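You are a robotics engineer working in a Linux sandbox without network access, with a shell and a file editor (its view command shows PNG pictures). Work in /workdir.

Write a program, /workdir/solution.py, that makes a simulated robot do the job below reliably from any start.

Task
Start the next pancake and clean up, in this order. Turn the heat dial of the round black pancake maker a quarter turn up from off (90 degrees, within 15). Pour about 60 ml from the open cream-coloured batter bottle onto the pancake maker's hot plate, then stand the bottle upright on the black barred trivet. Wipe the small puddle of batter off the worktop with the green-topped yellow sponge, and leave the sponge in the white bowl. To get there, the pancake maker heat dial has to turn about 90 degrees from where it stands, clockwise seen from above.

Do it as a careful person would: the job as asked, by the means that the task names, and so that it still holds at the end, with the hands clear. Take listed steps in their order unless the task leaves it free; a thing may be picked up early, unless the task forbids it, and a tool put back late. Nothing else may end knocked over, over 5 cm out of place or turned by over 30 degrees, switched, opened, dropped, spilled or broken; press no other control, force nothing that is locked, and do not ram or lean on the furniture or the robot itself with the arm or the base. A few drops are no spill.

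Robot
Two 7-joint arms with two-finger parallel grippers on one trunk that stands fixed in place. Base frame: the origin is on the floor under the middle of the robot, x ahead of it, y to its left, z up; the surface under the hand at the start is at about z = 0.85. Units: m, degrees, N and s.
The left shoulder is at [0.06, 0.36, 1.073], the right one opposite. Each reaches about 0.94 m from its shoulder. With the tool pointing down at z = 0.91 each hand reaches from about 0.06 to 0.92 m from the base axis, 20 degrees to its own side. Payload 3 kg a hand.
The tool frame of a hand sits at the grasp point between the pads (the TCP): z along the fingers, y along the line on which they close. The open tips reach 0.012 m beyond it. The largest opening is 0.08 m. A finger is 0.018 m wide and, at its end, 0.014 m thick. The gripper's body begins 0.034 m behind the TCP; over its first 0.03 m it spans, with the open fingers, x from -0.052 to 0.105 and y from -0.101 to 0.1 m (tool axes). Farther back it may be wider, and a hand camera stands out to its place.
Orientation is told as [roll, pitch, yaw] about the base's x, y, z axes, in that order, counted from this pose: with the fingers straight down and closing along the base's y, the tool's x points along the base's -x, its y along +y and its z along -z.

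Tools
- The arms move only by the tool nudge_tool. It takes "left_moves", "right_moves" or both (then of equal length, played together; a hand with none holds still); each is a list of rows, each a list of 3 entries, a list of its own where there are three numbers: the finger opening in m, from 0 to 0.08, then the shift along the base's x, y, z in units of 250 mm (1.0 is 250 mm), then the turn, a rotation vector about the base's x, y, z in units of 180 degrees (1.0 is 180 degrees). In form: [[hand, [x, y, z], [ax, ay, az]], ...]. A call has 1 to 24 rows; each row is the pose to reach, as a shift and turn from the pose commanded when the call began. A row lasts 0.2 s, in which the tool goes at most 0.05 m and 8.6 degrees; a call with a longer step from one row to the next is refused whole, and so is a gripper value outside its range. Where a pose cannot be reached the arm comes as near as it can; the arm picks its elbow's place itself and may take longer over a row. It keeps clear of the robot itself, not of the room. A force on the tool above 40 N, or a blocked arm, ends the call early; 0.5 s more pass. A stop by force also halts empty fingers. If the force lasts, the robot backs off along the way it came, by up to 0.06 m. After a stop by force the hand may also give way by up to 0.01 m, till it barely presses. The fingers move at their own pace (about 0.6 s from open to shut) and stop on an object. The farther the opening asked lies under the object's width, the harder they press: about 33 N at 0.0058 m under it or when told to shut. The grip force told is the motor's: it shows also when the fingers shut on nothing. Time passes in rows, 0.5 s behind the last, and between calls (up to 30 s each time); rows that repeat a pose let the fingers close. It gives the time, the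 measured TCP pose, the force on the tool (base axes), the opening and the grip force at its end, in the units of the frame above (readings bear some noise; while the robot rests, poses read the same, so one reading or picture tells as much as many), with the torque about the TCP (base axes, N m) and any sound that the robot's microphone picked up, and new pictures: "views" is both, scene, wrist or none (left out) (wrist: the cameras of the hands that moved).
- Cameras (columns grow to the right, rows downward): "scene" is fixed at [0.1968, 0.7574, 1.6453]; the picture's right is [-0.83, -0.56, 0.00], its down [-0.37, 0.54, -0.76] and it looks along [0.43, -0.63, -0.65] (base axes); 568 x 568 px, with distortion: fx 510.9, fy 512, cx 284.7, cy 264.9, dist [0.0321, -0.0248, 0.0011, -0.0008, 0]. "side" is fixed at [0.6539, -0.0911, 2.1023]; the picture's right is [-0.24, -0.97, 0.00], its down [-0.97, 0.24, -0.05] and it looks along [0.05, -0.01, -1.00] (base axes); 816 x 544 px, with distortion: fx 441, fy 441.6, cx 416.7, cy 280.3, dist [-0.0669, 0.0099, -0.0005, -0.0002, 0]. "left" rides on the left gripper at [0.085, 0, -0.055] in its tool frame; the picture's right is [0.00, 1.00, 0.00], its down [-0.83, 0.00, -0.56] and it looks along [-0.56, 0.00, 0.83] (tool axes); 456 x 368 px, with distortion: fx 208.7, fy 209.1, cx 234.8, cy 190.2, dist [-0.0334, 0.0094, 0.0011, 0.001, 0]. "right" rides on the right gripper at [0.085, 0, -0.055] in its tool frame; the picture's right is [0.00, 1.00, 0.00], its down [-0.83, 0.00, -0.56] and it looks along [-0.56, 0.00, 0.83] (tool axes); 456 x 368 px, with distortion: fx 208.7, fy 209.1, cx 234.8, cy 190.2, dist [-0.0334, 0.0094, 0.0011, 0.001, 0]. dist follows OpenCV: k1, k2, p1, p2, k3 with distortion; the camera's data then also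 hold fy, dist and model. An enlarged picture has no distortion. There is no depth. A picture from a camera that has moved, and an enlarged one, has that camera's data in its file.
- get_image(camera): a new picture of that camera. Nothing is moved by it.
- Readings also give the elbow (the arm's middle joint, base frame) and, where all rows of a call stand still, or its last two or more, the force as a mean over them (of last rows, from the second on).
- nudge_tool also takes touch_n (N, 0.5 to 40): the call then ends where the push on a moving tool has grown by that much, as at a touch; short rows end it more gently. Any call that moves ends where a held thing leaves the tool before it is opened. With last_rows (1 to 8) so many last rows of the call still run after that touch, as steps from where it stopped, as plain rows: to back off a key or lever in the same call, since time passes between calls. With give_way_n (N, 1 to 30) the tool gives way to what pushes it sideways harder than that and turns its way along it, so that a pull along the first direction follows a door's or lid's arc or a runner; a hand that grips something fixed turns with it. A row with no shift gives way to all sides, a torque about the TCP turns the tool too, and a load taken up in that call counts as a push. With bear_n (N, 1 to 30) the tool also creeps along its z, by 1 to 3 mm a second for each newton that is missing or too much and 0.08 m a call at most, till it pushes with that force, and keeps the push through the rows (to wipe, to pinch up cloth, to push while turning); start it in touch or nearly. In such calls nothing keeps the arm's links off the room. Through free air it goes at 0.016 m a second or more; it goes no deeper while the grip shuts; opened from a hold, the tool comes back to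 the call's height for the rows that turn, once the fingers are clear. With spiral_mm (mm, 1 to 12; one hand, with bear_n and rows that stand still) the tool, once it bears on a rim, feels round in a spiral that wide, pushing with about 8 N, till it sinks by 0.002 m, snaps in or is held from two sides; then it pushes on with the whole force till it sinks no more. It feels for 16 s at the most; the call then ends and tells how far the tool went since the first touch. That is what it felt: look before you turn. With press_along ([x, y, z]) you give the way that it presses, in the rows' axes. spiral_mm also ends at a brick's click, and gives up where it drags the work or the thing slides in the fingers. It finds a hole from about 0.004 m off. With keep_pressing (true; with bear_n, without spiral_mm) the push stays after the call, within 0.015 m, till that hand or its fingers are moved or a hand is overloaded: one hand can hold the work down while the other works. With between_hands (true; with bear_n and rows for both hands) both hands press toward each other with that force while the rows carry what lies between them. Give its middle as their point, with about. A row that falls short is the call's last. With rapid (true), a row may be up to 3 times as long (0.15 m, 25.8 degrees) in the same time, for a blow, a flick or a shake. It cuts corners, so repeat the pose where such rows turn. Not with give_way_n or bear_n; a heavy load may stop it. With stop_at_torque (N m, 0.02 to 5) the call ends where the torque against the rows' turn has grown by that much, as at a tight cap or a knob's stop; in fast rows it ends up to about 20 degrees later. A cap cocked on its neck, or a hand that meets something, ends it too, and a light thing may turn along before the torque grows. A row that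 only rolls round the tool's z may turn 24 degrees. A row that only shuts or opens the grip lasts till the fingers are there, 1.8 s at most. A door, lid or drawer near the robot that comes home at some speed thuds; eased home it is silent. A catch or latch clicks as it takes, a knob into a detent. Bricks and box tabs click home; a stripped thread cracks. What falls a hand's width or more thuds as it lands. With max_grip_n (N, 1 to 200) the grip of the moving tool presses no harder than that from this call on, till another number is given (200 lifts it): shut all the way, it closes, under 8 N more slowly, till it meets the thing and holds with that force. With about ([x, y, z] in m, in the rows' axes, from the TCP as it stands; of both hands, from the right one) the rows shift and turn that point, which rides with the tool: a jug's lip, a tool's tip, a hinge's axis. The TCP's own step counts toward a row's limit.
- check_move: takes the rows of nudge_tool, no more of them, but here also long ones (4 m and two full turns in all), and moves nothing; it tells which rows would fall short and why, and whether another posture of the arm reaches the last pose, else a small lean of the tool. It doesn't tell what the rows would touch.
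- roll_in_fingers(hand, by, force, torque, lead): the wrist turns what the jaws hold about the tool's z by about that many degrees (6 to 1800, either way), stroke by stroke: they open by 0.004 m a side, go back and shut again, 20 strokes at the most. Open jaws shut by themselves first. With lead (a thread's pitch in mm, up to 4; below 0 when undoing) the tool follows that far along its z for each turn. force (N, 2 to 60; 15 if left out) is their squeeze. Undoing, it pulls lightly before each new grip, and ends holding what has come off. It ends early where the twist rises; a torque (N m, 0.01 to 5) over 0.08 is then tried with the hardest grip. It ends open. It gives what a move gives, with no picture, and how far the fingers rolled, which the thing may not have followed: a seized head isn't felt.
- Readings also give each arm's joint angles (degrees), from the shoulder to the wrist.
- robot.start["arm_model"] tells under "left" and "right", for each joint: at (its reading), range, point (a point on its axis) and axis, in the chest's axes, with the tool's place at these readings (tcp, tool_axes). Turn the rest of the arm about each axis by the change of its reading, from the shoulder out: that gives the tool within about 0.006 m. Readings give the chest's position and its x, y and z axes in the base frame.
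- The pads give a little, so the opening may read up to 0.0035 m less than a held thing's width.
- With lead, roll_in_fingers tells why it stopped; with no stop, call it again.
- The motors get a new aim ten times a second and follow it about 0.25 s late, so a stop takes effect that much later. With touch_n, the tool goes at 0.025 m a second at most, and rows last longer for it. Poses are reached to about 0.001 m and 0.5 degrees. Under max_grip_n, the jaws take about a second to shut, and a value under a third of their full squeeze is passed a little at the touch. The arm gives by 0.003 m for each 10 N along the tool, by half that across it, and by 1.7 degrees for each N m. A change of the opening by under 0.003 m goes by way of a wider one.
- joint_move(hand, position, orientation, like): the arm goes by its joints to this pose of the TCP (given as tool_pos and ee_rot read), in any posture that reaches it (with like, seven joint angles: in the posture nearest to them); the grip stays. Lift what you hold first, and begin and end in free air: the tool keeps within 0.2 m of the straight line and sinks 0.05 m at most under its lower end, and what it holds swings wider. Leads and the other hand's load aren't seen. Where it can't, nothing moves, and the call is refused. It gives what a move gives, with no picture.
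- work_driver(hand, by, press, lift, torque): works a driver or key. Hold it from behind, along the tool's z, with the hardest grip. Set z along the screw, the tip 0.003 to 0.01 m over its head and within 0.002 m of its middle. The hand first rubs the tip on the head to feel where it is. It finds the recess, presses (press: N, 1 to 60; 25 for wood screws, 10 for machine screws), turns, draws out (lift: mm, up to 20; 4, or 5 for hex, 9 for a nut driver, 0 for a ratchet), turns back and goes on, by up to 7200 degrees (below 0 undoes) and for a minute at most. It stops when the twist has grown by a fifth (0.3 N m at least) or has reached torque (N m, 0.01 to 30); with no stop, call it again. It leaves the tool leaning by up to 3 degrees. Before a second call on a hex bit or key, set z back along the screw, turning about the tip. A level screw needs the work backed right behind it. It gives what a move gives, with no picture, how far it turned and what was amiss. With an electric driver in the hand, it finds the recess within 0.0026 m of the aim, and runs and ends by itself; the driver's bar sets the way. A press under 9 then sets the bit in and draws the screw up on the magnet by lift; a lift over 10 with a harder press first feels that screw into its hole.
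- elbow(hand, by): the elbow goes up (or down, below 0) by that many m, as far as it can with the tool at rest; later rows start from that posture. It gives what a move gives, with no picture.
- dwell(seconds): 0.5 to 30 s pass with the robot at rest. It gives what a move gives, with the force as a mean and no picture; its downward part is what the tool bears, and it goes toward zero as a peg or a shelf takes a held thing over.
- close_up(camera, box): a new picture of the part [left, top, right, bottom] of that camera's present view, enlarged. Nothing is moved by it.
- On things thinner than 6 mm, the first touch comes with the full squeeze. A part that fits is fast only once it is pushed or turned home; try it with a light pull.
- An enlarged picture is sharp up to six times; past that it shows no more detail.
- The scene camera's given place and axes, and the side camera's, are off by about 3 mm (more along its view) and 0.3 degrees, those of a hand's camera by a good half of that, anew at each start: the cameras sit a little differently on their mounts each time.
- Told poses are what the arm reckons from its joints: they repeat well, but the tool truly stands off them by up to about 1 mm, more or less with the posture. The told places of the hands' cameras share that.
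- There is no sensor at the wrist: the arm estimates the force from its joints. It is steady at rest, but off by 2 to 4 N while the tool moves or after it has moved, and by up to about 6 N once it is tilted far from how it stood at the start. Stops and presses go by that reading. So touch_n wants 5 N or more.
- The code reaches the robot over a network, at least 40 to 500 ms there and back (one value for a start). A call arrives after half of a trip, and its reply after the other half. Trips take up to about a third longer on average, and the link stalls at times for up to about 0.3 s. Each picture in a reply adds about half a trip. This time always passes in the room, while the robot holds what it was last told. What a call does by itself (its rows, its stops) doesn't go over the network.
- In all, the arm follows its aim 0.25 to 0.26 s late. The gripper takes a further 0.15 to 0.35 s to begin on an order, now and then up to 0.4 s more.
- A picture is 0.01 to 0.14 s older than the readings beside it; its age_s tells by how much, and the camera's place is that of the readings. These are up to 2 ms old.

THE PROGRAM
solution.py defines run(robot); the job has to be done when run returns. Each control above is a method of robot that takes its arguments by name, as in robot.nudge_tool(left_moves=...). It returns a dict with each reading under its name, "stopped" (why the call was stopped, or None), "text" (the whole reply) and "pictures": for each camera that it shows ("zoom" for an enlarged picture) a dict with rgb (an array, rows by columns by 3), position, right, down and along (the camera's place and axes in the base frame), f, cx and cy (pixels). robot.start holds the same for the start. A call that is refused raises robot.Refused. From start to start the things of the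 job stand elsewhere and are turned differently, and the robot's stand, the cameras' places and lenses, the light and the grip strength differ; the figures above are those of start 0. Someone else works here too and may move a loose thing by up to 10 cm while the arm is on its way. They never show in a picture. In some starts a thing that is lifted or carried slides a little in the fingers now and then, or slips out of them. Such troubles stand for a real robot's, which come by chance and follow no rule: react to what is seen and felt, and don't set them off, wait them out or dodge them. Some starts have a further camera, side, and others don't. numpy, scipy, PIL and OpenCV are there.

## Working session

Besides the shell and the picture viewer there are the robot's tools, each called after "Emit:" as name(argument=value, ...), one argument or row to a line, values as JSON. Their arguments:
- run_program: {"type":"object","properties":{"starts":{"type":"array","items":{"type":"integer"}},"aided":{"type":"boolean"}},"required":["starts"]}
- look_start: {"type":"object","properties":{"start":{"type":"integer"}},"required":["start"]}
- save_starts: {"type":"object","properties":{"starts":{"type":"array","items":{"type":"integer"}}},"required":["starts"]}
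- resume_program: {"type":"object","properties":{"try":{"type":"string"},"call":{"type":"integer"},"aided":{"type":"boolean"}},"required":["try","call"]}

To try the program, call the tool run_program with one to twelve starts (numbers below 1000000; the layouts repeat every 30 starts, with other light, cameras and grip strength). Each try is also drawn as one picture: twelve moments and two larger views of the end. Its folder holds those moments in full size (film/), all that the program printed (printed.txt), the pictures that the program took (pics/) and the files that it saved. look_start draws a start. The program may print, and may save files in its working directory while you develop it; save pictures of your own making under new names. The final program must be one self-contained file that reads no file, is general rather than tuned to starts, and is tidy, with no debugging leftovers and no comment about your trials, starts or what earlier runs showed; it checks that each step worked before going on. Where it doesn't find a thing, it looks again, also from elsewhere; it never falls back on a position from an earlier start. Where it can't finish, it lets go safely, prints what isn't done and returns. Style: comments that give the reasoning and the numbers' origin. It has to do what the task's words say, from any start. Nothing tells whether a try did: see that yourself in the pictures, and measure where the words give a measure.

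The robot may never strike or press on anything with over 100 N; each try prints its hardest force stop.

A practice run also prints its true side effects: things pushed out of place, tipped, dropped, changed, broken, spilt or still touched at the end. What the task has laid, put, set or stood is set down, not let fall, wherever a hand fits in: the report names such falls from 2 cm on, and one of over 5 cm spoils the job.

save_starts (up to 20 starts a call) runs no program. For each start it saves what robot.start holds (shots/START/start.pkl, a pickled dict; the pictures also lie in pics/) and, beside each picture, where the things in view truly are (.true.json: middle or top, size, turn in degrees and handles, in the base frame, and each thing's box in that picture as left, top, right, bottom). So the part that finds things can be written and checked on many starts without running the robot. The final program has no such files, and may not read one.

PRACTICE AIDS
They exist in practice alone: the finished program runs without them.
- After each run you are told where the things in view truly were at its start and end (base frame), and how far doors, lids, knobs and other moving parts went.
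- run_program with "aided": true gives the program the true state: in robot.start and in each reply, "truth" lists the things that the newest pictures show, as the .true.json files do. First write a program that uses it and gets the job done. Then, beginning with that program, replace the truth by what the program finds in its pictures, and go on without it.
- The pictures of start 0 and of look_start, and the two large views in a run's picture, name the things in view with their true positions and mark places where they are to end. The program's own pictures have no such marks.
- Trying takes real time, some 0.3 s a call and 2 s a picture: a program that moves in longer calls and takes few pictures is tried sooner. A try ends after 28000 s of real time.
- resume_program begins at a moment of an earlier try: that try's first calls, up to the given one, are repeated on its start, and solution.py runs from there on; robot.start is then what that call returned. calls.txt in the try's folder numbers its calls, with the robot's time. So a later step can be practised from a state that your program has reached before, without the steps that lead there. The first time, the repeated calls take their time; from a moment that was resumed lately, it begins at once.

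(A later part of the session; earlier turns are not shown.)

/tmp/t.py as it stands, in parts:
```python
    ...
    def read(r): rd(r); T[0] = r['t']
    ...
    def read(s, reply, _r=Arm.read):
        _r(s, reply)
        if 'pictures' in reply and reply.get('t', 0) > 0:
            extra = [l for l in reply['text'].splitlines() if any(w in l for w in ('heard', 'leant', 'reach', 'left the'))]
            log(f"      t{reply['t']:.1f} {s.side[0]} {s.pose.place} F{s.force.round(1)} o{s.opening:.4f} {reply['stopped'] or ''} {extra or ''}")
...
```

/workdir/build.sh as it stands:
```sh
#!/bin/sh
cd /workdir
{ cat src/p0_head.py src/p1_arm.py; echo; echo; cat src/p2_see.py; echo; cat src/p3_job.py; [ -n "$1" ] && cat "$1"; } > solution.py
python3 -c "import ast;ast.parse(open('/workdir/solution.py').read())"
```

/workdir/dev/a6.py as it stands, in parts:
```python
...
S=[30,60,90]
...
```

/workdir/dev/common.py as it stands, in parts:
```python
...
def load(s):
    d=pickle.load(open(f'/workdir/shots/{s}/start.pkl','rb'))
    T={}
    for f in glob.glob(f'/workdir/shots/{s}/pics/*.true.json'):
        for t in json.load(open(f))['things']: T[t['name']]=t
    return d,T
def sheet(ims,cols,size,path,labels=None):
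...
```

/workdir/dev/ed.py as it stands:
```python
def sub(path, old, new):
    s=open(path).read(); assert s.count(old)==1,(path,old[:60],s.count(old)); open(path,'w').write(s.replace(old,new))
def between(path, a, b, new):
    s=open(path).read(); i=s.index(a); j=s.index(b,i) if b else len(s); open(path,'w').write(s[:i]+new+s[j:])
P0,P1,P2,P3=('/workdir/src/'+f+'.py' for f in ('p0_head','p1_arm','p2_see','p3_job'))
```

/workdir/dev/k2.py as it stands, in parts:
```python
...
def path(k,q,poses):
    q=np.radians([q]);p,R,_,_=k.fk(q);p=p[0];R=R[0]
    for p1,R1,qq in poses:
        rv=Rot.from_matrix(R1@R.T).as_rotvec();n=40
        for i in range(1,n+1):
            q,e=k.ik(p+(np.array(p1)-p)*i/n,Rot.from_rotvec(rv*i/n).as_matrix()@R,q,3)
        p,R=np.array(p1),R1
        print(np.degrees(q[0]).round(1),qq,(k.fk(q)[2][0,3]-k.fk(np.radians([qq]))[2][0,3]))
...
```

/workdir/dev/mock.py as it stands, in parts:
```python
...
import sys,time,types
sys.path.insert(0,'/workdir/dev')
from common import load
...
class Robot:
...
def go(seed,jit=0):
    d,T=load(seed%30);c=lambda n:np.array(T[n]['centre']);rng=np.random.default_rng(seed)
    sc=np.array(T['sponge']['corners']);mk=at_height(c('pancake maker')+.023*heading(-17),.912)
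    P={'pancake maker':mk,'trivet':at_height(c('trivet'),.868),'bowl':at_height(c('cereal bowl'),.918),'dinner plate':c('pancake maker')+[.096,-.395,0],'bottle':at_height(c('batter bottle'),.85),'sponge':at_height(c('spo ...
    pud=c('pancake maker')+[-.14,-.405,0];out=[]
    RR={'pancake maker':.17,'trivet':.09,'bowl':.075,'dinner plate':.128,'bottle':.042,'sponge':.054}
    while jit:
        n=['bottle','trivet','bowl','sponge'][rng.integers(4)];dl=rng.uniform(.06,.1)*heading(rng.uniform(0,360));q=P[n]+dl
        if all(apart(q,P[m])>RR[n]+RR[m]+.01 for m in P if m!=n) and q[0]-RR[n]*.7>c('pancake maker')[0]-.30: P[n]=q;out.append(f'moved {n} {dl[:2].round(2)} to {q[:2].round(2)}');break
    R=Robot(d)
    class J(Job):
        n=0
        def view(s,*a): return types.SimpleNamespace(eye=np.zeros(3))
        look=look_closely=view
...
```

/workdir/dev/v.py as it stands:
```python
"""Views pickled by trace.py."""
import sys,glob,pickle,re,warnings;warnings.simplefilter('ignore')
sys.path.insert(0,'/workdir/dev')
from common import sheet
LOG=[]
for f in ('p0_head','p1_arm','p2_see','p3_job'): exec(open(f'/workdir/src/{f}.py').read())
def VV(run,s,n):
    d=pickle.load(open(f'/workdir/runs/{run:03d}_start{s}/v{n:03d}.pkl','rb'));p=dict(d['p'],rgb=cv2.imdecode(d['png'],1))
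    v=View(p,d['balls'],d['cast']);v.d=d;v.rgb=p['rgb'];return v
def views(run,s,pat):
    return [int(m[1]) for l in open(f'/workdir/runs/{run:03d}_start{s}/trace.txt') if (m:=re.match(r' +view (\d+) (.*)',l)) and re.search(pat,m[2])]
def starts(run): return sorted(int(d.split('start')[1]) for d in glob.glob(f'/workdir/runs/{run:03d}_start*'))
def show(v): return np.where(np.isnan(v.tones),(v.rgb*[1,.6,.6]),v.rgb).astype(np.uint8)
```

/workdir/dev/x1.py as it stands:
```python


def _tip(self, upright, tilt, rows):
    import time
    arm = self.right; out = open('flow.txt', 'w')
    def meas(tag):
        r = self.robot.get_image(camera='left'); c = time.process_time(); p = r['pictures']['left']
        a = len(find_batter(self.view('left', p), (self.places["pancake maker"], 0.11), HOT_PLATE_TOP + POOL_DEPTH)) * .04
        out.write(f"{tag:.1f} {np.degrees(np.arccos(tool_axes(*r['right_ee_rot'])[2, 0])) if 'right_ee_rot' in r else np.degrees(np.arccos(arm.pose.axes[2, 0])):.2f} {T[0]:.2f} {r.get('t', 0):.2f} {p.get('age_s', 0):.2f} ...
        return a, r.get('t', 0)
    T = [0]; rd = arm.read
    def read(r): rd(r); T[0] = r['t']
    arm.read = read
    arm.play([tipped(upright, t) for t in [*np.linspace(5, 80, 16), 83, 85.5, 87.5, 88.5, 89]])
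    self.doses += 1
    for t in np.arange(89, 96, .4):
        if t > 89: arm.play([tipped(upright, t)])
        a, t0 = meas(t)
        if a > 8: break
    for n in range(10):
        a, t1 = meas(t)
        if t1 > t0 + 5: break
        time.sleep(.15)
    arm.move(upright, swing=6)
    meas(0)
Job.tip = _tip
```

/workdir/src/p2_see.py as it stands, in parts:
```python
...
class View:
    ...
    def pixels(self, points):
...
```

```bash
cd /workdir && python3 - <<'EOF'
import sys;sys.path.insert(0,'/workdir/dev')
from ed import *
sub('/workdir/dev/mock.py',"def view(s,*a): return None","def view(s,*a): return types.SimpleNamespace(eye=np.zeros(3))")
from common import *
for s in (0,1,2,3,8,13):
    d,T=load(s);c=lambda n:np.array(T[n]['centre'])[:2];print(s,c('sponge'),(c('sponge')-c('pancake maker')).round(3),np.array(T['sponge']['corners'])[:4,:2].tolist())
EOF
OMP_NUM_THREADS=1 OPENBLAS_NUM_THREADS=1 python3 dev/mock.py "[1,8]" 1 0 0 | grep "panc\|pour\|sponge\|FAIL" | cut -c1-150; grep -h "truly\|sponge" runs/015_start1/printed.txt | head -3 | cut -c1-120; ls shots/1/pics
```

```text
0 [ 0.447 -0.233] [-0.212 -0.528] [[0.486, -0.27], [0.496, -0.211], [0.408, -0.196], [0.398, -0.255]]
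1 [ 0.784 -0.237] [ 0.125 -0.582] [[0.825, -0.272], [0.832, -0.213], [0.743, -0.203], [0.736, -0.262]]
2 [ 0.69 -0.25] [-0.069 -0.495] [[0.645, -0.28], [0.735, -0.28], [0.735, -0.22], [0.645, -0.22]]
3 [ 0.64 -0.15] [-0.069 -0.495] [[0.595, -0.18], [0.685, -0.18], [0.685, -0.12], [0.595, -0.12]]
8 [ 0.69 -0.25] [-0.069 -0.495] [[0.645, -0.28], [0.735, -0.28], [0.735, -0.22], [0.645, -0.22]]
13 [ 0.54 -0.1 ] [-0.069 -0.495] [[0.495, -0.13], [0.585, -0.13], [0.585, -0.07], [0.495, -0.07]]
 | watch:panc/l (None, 0.93, 2, (0.021), 60, 80) 1s q[ 17.  16.  -8.  69. -17.  97. -83.] [0.68 0.32 1.27]
 | watch:panc/l (None, 0.93, 14, (0.031), 60, 80) 1s q[ 11.   0. -12.  90.  -2.  93. -32.] [0.6  0.38 1.26]
 | pour/r (None, 0.93, 0, (0.01), 5, 5) 0s q[  31.   45.   29.   84. -128.   70.  -54.] [0.66 0.2  1.04]
 | take_sponge/r (None, 0.93, 0, (0.021), 9, 10) 0s q[ -3.  39.  17.  74. -12.  68. -68.] [ 0.78 -0.24  0.99]
 | leave_sponge/r (None, 0.93, 3, (0.012), 33, 35) 0s q[-11.  32.   5.  82.  -3.  66.  -5.] [ 0.77 -0.44  1.01]
 | watch:panc/l (None, 0.93, 15, (0.015), 36, 80) 1s q[ 12.  24.  -2.  57.   1. 103.  10.] [0.69 0.24 1.26]
 | watch:panc/l (None, 0.93, 14, (0.014), 36, 80) 1s q[ 11.  25.  -5.  55.   1. 104. -24.] [0.7  0.28 1.26]
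 | pour/r (None, 0.93, 0, (0.01), 5, 5) 0s q[  24.   44.   21.   83. -133.   57.  -49.] [0.76 0.1  1.04]
 | take_sponge/r (None, 0.93, 4, (0.022), 2, 10) 2s q[ 4. 33.  6. 80.  0. 87. 10.] [ 0.69 -0.25  0.99]
 | leave_sponge/r (None, 0.93, 24, (0.012), 21, 35) 5s q[-10.  41.  -1.  67.   3.  62. -12.] [ 0.83 -0.5   1.03]
    spot sponge None True [  0.7868  -0.2418 174.5816] [0.063 0.092]
    spot sponge None True [  0.7787  -0.2337 171.9899] [0.057 0.085]
    spot sponge None True [  0.7797  -0.2393 174.37  ] [0.061 0.092]
000_left.json
000_left.png
000_left.true.json
000_right.json
000_right.png
000_right.true.json
000_scene.json
000_scene.png
000_scene.true.json
000_side.json
000_side.png
000_side.true.json
```

```bash
cd /workdir && cat dev/x1.py dev/trace.py > /tmp/t.py; ./build.sh /tmp/t.py
```

```text
(no output)
```

Emit:
run_program(
  starts=[14,15,16,17,18,20,25,29],
)

```text
start 14: the program ran to its end; ended at 251 s after 161 calls; force stops 0; side effects: none; picture: runs/020_start14/film.png
truly, at the start (base frame, m): pancake maker heat dial middle [0.556, 0.342, 0.894], turned to 0.0 degrees (shut 0.0, open 180.0); batter bottle middle [0.488, -0.013, 0.956], turned 97.0 degrees; pancake maker middle [0.709, 0.295, 0.883], turned 163.0 degrees; trivet middle [0.518, -0.374, 0.859], turned 80.0 degrees; sponge middle [0.64, -0.2, 0.866]; cereal bowl middle [0.851, -0.39, 0.884], turned -23.0 degrees
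truly, at the end (base frame, m): pancake maker heat dial middle [0.556, 0.342, 0.894], turned to 89.4 degrees (shut 0.0, open 180.0); batter bottle middle [0.518, -0.371, 0.974], turned 81.0 degrees; pancake maker middle [0.709, 0.295, 0.883], turned 163.0 degrees; trivet middle [0.518, -0.374, 0.859], turned 80.0 degrees; sponge middle [0.857, -0.389, 0.891]; cereal bowl middle [0.851, -0.39, 0.884], turned -23.0 degrees; pancake middle [0.806, -0.1, 0.86]; dinner plate middle [0.805, -0.1, 0.861], turned -180.0 degrees
truly, parts that move: pancake maker heat dial turns from 0 (shut) to 180 (open) degrees: 0 at the start, 0 to 89.4 on the way, 89.4 at the end; second tool unit drawer slides from 0 (shut) to 475 (open) mm: 0 at the start, 0 to 0 on the way, 0 at the end
The heat dial stands at 89 degrees.
About 37 ml of batter are on the hot plate.
Topped up to about 60 ml.
The bottle stands on the trivet.
The puddle is wiped up.
The sponge lies in the bowl.
The job is done.

start 15: the program ran to its end; ended at 255 s after 166 calls; force stops 0; side effects: none; picture: runs/020_start15/film.png
truly, at the start (base frame, m): pancake maker heat dial middle [0.556, 0.391, 0.894], turned to 0.0 degrees (shut 0.0, open 180.0); batter bottle middle [0.509, 0.048, 0.956], turned 80.0 degrees; pancake maker middle [0.709, 0.345, 0.883], turned 163.0 degrees; trivet middle [0.503, -0.324, 0.859], turned -167.0 degrees; sponge middle [0.64, -0.15, 0.866]; cereal bowl middle [0.789, -0.398, 0.884], turned -11.0 degrees
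truly, at the end (base frame, m): pancake maker heat dial middle [0.556, 0.391, 0.894], turned to 87.5 degrees (shut 0.0, open 180.0); batter bottle middle [0.502, -0.323, 0.974], turned 79.0 degrees; pancake maker middle [0.709, 0.345, 0.883], turned 163.0 degrees; trivet middle [0.503, -0.324, 0.859], turned -167.0 degrees; sponge middle [0.79, -0.398, 0.89]; cereal bowl middle [0.789, -0.398, 0.884], turned -11.0 degrees; grey turner middle [0.945, -0.6, 0.879], turned 180.0 degrees
truly, parts that move: pancake maker heat dial turns from 0 (shut) to 180 (open) degrees: 0 at the start, 0 to 89 on the way, 87.5 at the end
The heat dial stands at 86 degrees.
About 20 ml of batter are on the hot plate.
Topped up to about 60 ml.
The bottle stands on the trivet.
The puddle is wiped up.
The sponge lies in the bowl.
The job is done.

start 16: the program ran to its end; ended at 327 s after 171 calls; force stops 0; side effects: none; picture: runs/020_start16/film.png
truly, at the start (base frame, m): pancake maker heat dial middle [0.506, 0.391, 0.894], turned to 0.0 degrees (shut 0.0, open 180.0); batter bottle middle [0.396, -0.039, 0.956], turned 99.0 degrees; pancake maker middle [0.659, 0.345, 0.883], turned 163.0 degrees; trivet middle [0.436, -0.371, 0.859], turned 7.0 degrees; sponge middle [0.649, -0.28, 0.866]; cereal bowl middle [0.807, -0.32, 0.884], turned 105.0 degrees; pancake middle [0.756, -0.05, 0.86]; dinner plate middle [0.755, -0.05, 0.861], turned 180.0 degrees
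truly, at the end (base frame, m): pancake maker heat dial middle [0.506, 0.391, 0.894], turned to 90.7 degrees (shut 0.0, open 180.0); batter bottle middle [0.436, -0.367, 0.974], turned 59.0 degrees; pancake maker middle [0.659, 0.345, 0.883], turned 163.0 degrees; trivet middle [0.436, -0.371, 0.859], turned 7.0 degrees; sponge middle [0.811, -0.322, 0.891]; cereal bowl middle [0.807, -0.32, 0.884], turned 105.0 degrees; pancake middle [0.756, -0.05, 0.86]; dinner plate middle [0.755, -0.05, 0.861], turned 180.0 degrees; grey turner middle [0.895, -0.6, 0.879], turned 180.0 degrees
truly, parts that move: pancake maker heat dial turns from 0 (shut) to 180 (open) degrees: 0 at the start, 0 to 90.7 on the way, 90.7 at the end
The heat dial stands at 90 degrees.
About 32 ml of batter are on the hot plate.
Topped up to about 60 ml.
The bottle stands on the trivet.
The puddle is wiped up.
The sponge lies in the bowl.
The job is done.

start 17: the program ran to its end; ended at 255 s after 170 calls; force stops 0; side effects: none; picture: runs/020_start17/film.png
truly, at the start (base frame, m): pancake maker heat dial middle [0.506, 0.341, 0.894], turned to 0.0 degrees (shut 0.0, open 180.0); batter bottle middle [0.397, -0.045, 0.956], turned -43.0 degrees; pancake maker middle [0.659, 0.295, 0.883], turned 163.0 degrees; trivet middle [0.475, -0.356, 0.859], turned -9.0 degrees; sponge middle [0.59, -0.2, 0.866]; cereal bowl middle [0.68, -0.415, 0.884], turned 0.0 degrees; pancake middle [0.756, -0.1, 0.86]; dinner plate middle [0.755, -0.1, 0.861], turned 180.0 degrees
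truly, at the end (base frame, m): pancake maker heat dial middle [0.506, 0.341, 0.894], turned to 89.9 degrees (shut 0.0, open 180.0); batter bottle middle [0.478, -0.349, 0.974], turned -82.0 degrees; pancake maker middle [0.659, 0.295, 0.883], turned 163.0 degrees; trivet middle [0.475, -0.356, 0.859], turned -9.0 degrees; sponge middle [0.68, -0.415, 0.891]; cereal bowl middle [0.68, -0.415, 0.884], turned 0.0 degrees; pancake middle [0.756, -0.1, 0.86]; dinner plate middle [0.755, -0.1, 0.861], turned 180.0 degrees
truly, parts that move: pancake maker heat dial turns from 0 (shut) to 180 (open) degrees: 0 at the start, 0 to 89.9 on the way, 89.9 at the end
The heat dial stands at 90 degrees.
About 31 ml of batter are on the hot plate.
Topped up to about 60 ml.
The bottle stands on the trivet.
The puddle is wiped up.
The sponge lies in the bowl.
The job is done.

start 18: the program ran to its end; ended at 485 s after 290 calls; force stops 0; side effects: none; picture: runs/020_start18/film.png
truly, at the start (base frame, m): pancake maker heat dial middle [0.556, 0.391, 0.894], turned to 0.0 degrees (shut 0.0, open 180.0); batter bottle middle [0.61, 0.076, 0.956], turned -90.0 degrees; pancake maker middle [0.709, 0.345, 0.883], turned 163.0 degrees; trivet middle [0.503, -0.404, 0.859], turned 155.0 degrees; sponge middle [0.471, -0.208, 0.866]; cereal bowl middle [0.727, -0.394, 0.884], turned -81.0 degrees; pancake middle [0.806, -0.05, 0.86]; dinner plate middle [0.805, -0.05, 0.861], turned 180.0 degrees
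truly, at the end (base frame, m): pancake maker heat dial middle [0.556, 0.391, 0.894], turned to 89.2 degrees (shut 0.0, open 180.0); batter bottle middle [0.506, -0.413, 0.974], turned -31.0 degrees; pancake maker middle [0.709, 0.345, 0.883], turned 163.0 degrees; trivet middle [0.503, -0.404, 0.859], turned 155.0 degrees; sponge middle [0.728, -0.397, 0.891]; cereal bowl middle [0.727, -0.394, 0.884], turned -81.0 degrees
truly, parts that move: pancake maker heat dial turns from 0 (shut) to 180 (open) degrees: 0 at the start, 0 to 89.3 on the way, 89.2 at the end
The heat dial stands at 88 degrees.
Setback: the bottle has slid toward the finger tips.
Setback: the bottle has slid toward the finger tips.
About 32 ml of batter are on the hot plate.
Topped up to about 60 ml.
Setback: the bottle has slid toward the finger tips.
The bottle stands on the trivet.
The puddle is wiped up.
The sponge lies in the bowl.
The job is done.

start 20: the program ran to its end; ended at 266 s after 162 calls; force stops 0; side effects: none; picture: runs/020_start20/film.png
truly, at the start (base frame, m): pancake maker heat dial middle [0.556, 0.292, 0.894], turned to 0.0 degrees (shut 0.0, open 180.0); batter bottle middle [0.471, -0.03, 0.956], turned 76.0 degrees; pancake maker middle [0.709, 0.245, 0.883], turned 163.0 degrees; trivet middle [0.586, -0.461, 0.859], turned -24.0 degrees; sponge middle [0.521, -0.264, 0.866]; cereal bowl middle [0.852, -0.474, 0.884], turned -80.0 degrees
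truly, at the end (base frame, m): pancake maker heat dial middle [0.555, 0.292, 0.894], turned to 89.8 degrees (shut 0.0, open 180.0); batter bottle middle [0.588, -0.46, 0.974], turned 82.0 degrees; pancake maker middle [0.709, 0.245, 0.883], turned 163.0 degrees; trivet middle [0.586, -0.461, 0.859], turned -24.0 degrees; sponge middle [0.857, -0.474, 0.891]; cereal bowl middle [0.852, -0.474, 0.884], turned -80.0 degrees; pancake middle [0.806, -0.15, 0.86]; dinner plate middle [0.805, -0.15, 0.861], turned 180.0 degrees; grey turner middle [0.945, -0.7, 0.879], turned 180.0 degrees
truly, parts that move: pancake maker heat dial turns from 0 (shut) to 180 (open) degrees: 0 at the start, 0 to 89.8 on the way, 89.8 at the end
The heat dial stands at 89 degrees.
About 24 ml of batter are on the hot plate.
Topped up to about 60 ml.
The bottle stands on the trivet.
The puddle is wiped up.
The sponge lies in the bowl.
The job is done.

start 25: the program ran to its end; ended at 262 s after 165 calls; force stops 0; side effects: none; picture: runs/020_start25/film.png
truly, at the start (base frame, m): pancake maker heat dial middle [0.606, 0.342, 0.894], turned to 0.0 degrees (shut 0.0, open 180.0); batter bottle middle [0.502, -0.082, 0.956], turned -93.0 degrees; pancake maker middle [0.759, 0.295, 0.883], turned 163.0 degrees; trivet middle [0.546, -0.546, 0.859], turned 111.0 degrees; sponge middle [0.618, -0.217, 0.866]; cereal bowl middle [0.862, -0.458, 0.884], turned -139.0 degrees
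truly, at the end (base frame, m): pancake maker heat dial middle [0.606, 0.341, 0.894], turned to 89.1 degrees (shut 0.0, open 180.0); batter bottle middle [0.546, -0.544, 0.974], turned -102.0 degrees; pancake maker middle [0.759, 0.295, 0.883], turned 163.0 degrees; trivet middle [0.546, -0.546, 0.859], turned 111.0 degrees; sponge middle [0.865, -0.459, 0.891]; cereal bowl middle [0.862, -0.458, 0.884], turned -139.0 degrees
truly, parts that move: pancake maker heat dial turns from 0 (shut) to 180 (open) degrees: 0 at the start, 0 to 89.2 on the way, 89.1 at the end
The heat dial stands at 89 degrees.
About 27 ml of batter are on the hot plate.
Topped up to about 60 ml.
The bottle stands on the trivet.
The puddle is wiped up.
The sponge lies in the bowl.
The job is done.

start 29: the program ran to its end; ended at 316 s after 211 calls; force stops 0; side effects: none; picture: runs/020_start29/film.png
truly, at the start (base frame, m): pancake maker heat dial middle [0.456, 0.441, 0.894], turned to 0.0 degrees (shut 0.0, open 180.0); batter bottle middle [0.367, 0.068, 0.956], turned 77.0 degrees; pancake maker middle [0.609, 0.395, 0.883], turned 163.0 degrees; trivet middle [0.416, -0.392, 0.859], turned 96.0 degrees; sponge middle [0.54, -0.1, 0.866]; cereal bowl middle [0.854, -0.237, 0.884], turned 108.0 degrees
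truly, at the end (base frame, m): pancake maker heat dial middle [0.456, 0.441, 0.894], turned to 90.2 degrees (shut 0.0, open 180.0); batter bottle middle [0.412, -0.393, 0.974], turned 22.0 degrees; pancake maker middle [0.609, 0.395, 0.883], turned 163.0 degrees; trivet middle [0.416, -0.392, 0.859], turned 96.0 degrees; sponge middle [0.861, -0.237, 0.891]; cereal bowl middle [0.854, -0.237, 0.884], turned 108.0 degrees; pancake middle [0.706, 0.0, 0.86]; dinner plate middle [0.705, 0.0, 0.861], turned 180.0 degrees; grey turner middle [0.845, -0.55, 0.879], turned 180.0 degrees
truly, parts that move: pancake maker heat dial turns from 0 (shut) to 180 (open) degrees: 0 at the start, 0 to 90.3 on the way, 90.2 at the end
The heat dial stands at 91 degrees.
About 27 ml of batter are on the hot plate.
Topped up to about 60 ml.
Setback: the bottle has slid toward the finger tips.
The bottle stands on the trivet.
The puddle is wiped up.
The sponge lies in the bowl.
The job is done.
```

```bash
cd /workdir && python3 - <<'EOF'
import sys;sys.path.insert(0,'/workdir/dev')
from v import *
for s in starts(20):
    L=open(f'runs/020_start{s}/trace.txt').read().split('travel pour')[-1].split('>> About')[0].splitlines()
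    o=[];n=-1
    for l in L:
        if m:=re.match(r' +t([\d.]+) r.* o([\d.]+)',l): n+=1;o.append(f'[{89+.4*n:.1f}@{m[1]}]')
        elif m:=re.match(r' +batter ([\d.]+)',l): o.append('%d'%float(m[1]))
    print(s,*o)
    F=np.loadtxt(f'runs/020_start{s}/flow.txt');print('   2nd',F[:,0].max(),F[:,5].round().astype(int).tolist(),'dt',np.diff(F[:,3])[1:-1].mean().round(2),'cpu',F[:,7].mean().round(2),'o',F[0,6],F[-1,6])
ims=[];lab=[]
for s in (15,14,16):
    V=views(20,s,'_tip');k=len(np.loadtxt(f'runs/020_start{s}/flow.txt'));V=V[:-k]
    for n in (V[-8],V[-2],V[-1]):
        v=VV(20,s,n);u=v.pixels(v.d['places']['pancake maker']).astype(int);ims.append(show(v)[max(u[1]-100,0):u[1]+100,u[0]-125:u[0]+125]);lab.append(f'{s}:{n}')
sheet(ims,3,(375,300),'/tmp/a.png',lab)
EOF
```

```text
14 [89.0@109.4] 16 24 41 55 64 74 84 93 100 102 102 [89.4@119.4] 102 102
   2nd 89.0 [102, 104, 104, 104, 104, 104, 104, 104, 104, 104, 104, 104] dt 0.0 cpu 0.15 o 0.0796 0.0796
15 [89.0@116.5] 10 14 24 32 39 46 52 56 57 57 57 [89.4@125.7] 55 54
   2nd 89.0 [56, 56, 56, 56, 56, 56, 57, 58, 59, 60, 60, 61] dt 0.0 cpu 0.14 o 0.0794 0.0794
16 [89.0@147.0] 19 39 58 74 86 89 89 89 90 89 89 [89.4@161.4] 88 88
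   2nd 89.0 [88, 88, 89, 90, 90, 90, 90, 90, 90, 90, 90, 90] dt 0.0 cpu 0.15 o 0.0792 0.0792
17 [89.0@118.6] 14 18 30 38 49 57 65 72 78 83 88 [89.4@127.2] 84 86
   2nd 89.0 [86, 87, 87, 87, 87, 86, 87, 86, 86, 86, 86, 89] dt 0.0 cpu 0.14 o 0.0794 0.0794
18 [89.0@267.3] 15 25 38 51 62 72 80 87 91 91 90 [89.4@278.2] 88 88
   2nd 89.0 [86, 87, 86, 86, 87, 87, 86, 87, 86, 87, 87, 88] dt 0.0 cpu 0.14 o 0.0776 0.0776
20 [89.0@114.2] 13 24 38 51 62 69 72 72 72 72 72 [89.4@125.1] 69 65
   2nd 89.0 [71, 71, 70, 70, 71, 70, 70, 70, 70, 70, 70, 70] dt 0.0 cpu 0.15 o 0.0795 0.0795
25 [89.0@115.2] 12 21 34 46 55 64 71 76 80 79 79 [89.4@125.4] 74 76
   2nd 89.0 [79, 80, 80, 80, 80, 80, 79, 79, 79, 80, 79, 80] dt 0.0 cpu 0.14 o 0.0794 0.0794
29 [89.0@104.1] 12 18 26 34 42 48 55 64 68 72 74 [89.4@112.5] 72 74
   2nd 89.0 [75, 75, 75, 75, 75, 75, 75, 75, 75, 75, 75, 75] dt 0.0 cpu 0.14 o 0.0773 0.0773
```

View /tmp/a.png

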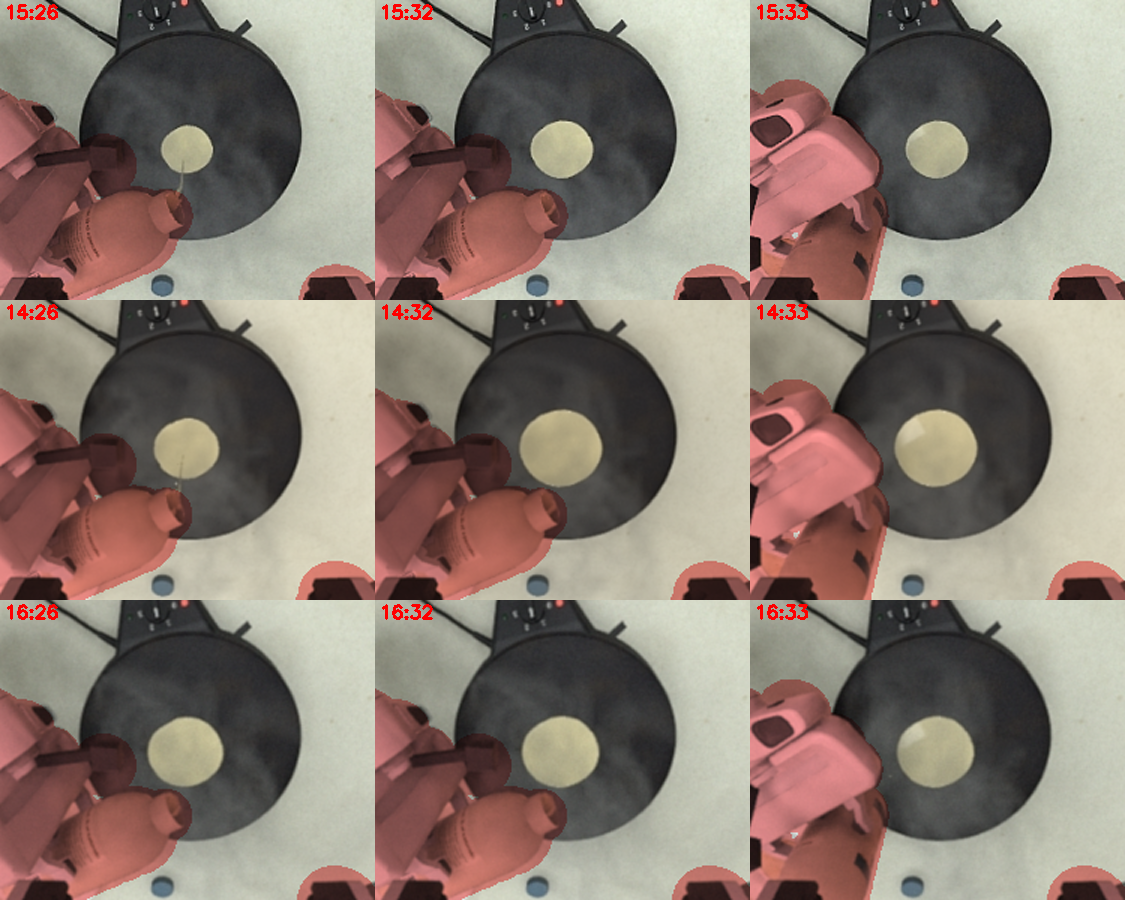

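```bash
cd /workdir && cat > dev/f1.py <<'EOF'
import numpy as np
def sim(rng,T0,G,K,a,b,slow=None):
    trip=rng.uniform(.04,.5) if slow is None else slow
    tp=lambda:trip*(1+rng.exponential(.2))+(rng.uniform(0,.3) if rng.random()<.1 else 0)
    err=rng.normal(0,.4);S=dict(t=0,V=0,H=[0]*30,th=T0,on=True)
    def run(dt):
        for _ in range(int(round(dt/.02))):
            R=29+27*(S['th']+err-89)-S['V']
            if R<=0: S['on']=False
            if R>45: S['on']=True
            S['V']+=.02*(3.5+.14*R+.0005*R*R)*S['on'];S['t']+=.02;S['H'].append(S['V'])
    def pic():
        run(tp());v=S['H'][-1-int(rng.uniform(.25,.38)/.02)]*(1+rng.normal(0,.008));run(tp()+.15);return v
    tilt=T0;run(.8);then=S['t'];am=pic()
    while True:
        run(tp()/2+.35);S['th']=tilt+rng.normal(0,.12);run(.35);cyc=S['t']-then;then=S['t']
        new=pic();flow=max((new-am)/cyc,.1);am=new
        left=(60-am)/flow-(a+b*cyc)
        if left<cyc or am>56 or tilt>95: break
        tilt+=np.clip((G-flow)*K,0,1)
    run(tp()/2+.4+.2*max(0,round(left/.2)));return S['V'],S['t']
rng=np.random.default_rng(0)
for T0 in (89.5,90,90.5):
  for G,K in ((8,.2),(10,.2),(12,.2)):
    for a,b in ((.4,.6),(.2,.5)):
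        r=np.array([sim(rng,T0,G,K,a,b) for _ in range(500)]);print(T0,G,K,a,b,'V',np.percentile(r[:,0],[1,10,50,90,99]).round(),'t',np.percentile(r[:,1],[50,99]).round(1))
EOF
python3 dev/f1.py; grep -n "def zoom_at" -A5 dev/lib0.py; grep -n "lev" -l dev/a*.py; grep -n "ml\|pi" $(grep -l "lev" dev/a*.py) | cut -c1-220 | head
```

```text
89.5 8 0.2 0.4 0.6 V [45. 50. 59. 63. 82.] t [ 9.  14.3]
89.5 8 0.2 0.2 0.5 V [48. 54. 61. 66. 85.] t [ 9.4 14.6]
89.5 10 0.2 0.4 0.6 V [47. 52. 59. 63. 69.] t [ 7.9 10.9]
89.5 10 0.2 0.2 0.5 V [48. 57. 62. 65. 70.] t [ 8.2 11.6]
89.5 12 0.2 0.4 0.6 V [47. 53. 60. 65. 71.] t [ 7.3 11.2]
89.5 12 0.2 0.2 0.5 V [49. 58. 63. 67. 73.] t [ 7.7 11.2]
90 8 0.2 0.4 0.6 V [45. 48. 55. 61. 77.] t [ 7.2 12.9]
90 8 0.2 0.2 0.5 V [49. 52. 58. 63. 79.] t [ 7.6 13.3]
90 10 0.2 0.4 0.6 V [46. 49. 56. 62. 67.] t [6.9 9.7]
90 10 0.2 0.2 0.5 V [49. 53. 60. 65. 69.] t [ 7.3 10.4]
90 12 0.2 0.4 0.6 V [46. 49. 58. 63. 68.] t [6.4 9.2]
90 12 0.2 0.2 0.5 V [50. 53. 61. 66. 71.] t [6.8 9.5]
90.5 8 0.2 0.4 0.6 V [47. 49. 53. 59. 64.] t [5.4 9.3]
90.5 8 0.2 0.2 0.5 V [49. 53. 57. 61. 64.] t [5.9 9.8]
90.5 10 0.2 0.4 0.6 V [47. 49. 53. 60. 66.] t [5.3 8.4]
90.5 10 0.2 0.2 0.5 V [49. 52. 56. 62. 67.] t [5.9 9. ]
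90.5 12 0.2 0.4 0.6 V [46. 49. 54. 61. 67.] t [5.3 8. ]
90.5 12 0.2 0.2 0.5 V [49. 52. 57. 64. 70.] t [5.7 8.4]
75:def zoom_at(robot,cam,pic,X,half):
76-    u,v=proj(pic,X)[0]
77-    return robot.close_up(camera=cam,box=[int(u-half*1.24),int(v-half),int(u+half*1.24),int(v+half)])
78-def samp(g,uv): return map_coordinates(g,[uv[:,1],uv[:,0]],order=1,mode='nearest')
79-CIRC=np.array([azv(a) for a in range(0,360,4)])
80-def ringfit(p,m,Rin=0.040):
dev/a5.py
dev/a6.py
```

```bash
cd /workdir && python3 - <<'EOF'
s=open('dev/f1.py').read()
i=s.index("        new=pic()");j=s.index("rng=np.random.default_rng")
s=s[:i]+'''        new=pic();flow=(new-am)/cyc
        ahead=flow-.08*(60-am);more=np.clip((G-ahead)/K,0,1);tilt+=more;ahead=max(ahead+K*more,1);am=new
        left=(60-am)/ahead-(a+b*cyc)
        if left<cyc or tilt>95: break
    run(tp()/2+.35);S['th']=tilt+rng.normal(0,.12);run(.05+.2*max(0,round(left/.2)));return S['V'],S['t']
rng=np.random.default_rng(0)
for T0 in (90,90.5,91):
  for G,K in ((7,4.5),(9,4.5),(9,7)):
    for a,b in ((.4,.6),(.3,.5)):
        r=np.array([sim(rng,T0,G,K,a,b) for _ in range(600)]);print(T0,G,K,a,b,'V',np.percentile(r[:,0],[1,10,50,90,99]).round(),'t',np.percentile(r[:,1],[50,99]).round(1))
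'''
exec(s)
EOF
cat dev/a6.py | cut -c1-250 | head -20
```

```text
90 7 4.5 0.4 0.6 V [54. 57. 60. 63. 65.] t [7.1 8.9]
90 7 4.5 0.3 0.5 V [57. 59. 62. 65. 68.] t [7.3 9.1]
90 9 4.5 0.4 0.6 V [52. 55. 60. 64. 66.] t [6.3 8.4]
90 9 4.5 0.3 0.5 V [54. 57. 62. 66. 68.] t [6.5 8.8]
90 9 7 0.4 0.6 V [48. 52. 57. 60. 64.] t [6.3 8.2]
90 9 7 0.3 0.5 V [50. 54. 59. 63. 65.] t [6.6 8.7]
90.5 7 4.5 0.4 0.6 V [55. 56. 59. 61. 64.] t [6.3 8.3]
90.5 7 4.5 0.3 0.5 V [56. 58. 61. 63. 66.] t [6.4 8.3]
90.5 9 4.5 0.4 0.6 V [52. 55. 58. 62. 65.] t [5.7 7.5]
90.5 9 4.5 0.3 0.5 V [55. 57. 60. 64. 67.] t [5.8 7.3]
90.5 9 7 0.4 0.6 V [51. 54. 57. 60. 63.] t [5.7 6.9]
90.5 9 7 0.3 0.5 V [53. 56. 59. 62. 65.] t [6.  7.5]
91 7 4.5 0.4 0.6 V [54. 57. 59. 63. 70.] t [5.1 7. ]
91 7 4.5 0.3 0.5 V [56. 58. 61. 64. 73.] t [5.4 7.3]
91 9 4.5 0.4 0.6 V [53. 56. 59. 63. 71.] t [4.9 6.2]
91 9 4.5 0.3 0.5 V [56. 58. 60. 63. 70.] t [5.2 6.7]
91 9 7 0.4 0.6 V [54. 56. 58. 62. 69.] t [5.  6.4]
91 9 7 0.3 0.5 V [55. 58. 60. 63. 71.] t [5.2 6.6]
from common import *
from lev import *
import time
S=[30,60,90]
dbg=[]
for s in S:
    out=[]
    for n in ['l0','l1','l2']:
        p=Q(12,s,n+'_zoom');t=time.time()
        o=level(p,dbg);out.append(o[0]);print(s,n,[np.round(x,4).tolist() for x in o],round(p['position'][2]-o[1],4),round(time.time()-t,2))
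    print(s,'dV',np.round((np.array(out[1:])-out[0])*5281,1))
cv2.imwrite('/workdir/view/a.png',gam(np.vstack(dbg),0.7)[...,::-1])
sheet([gam(Q(12,s,n)['rgb'],0.7) for s in S for n in ['l0_zoom','l1_zoom','l2_zoom','l1e_left']],4,(456,373),'/workdir/view/b.png')
```

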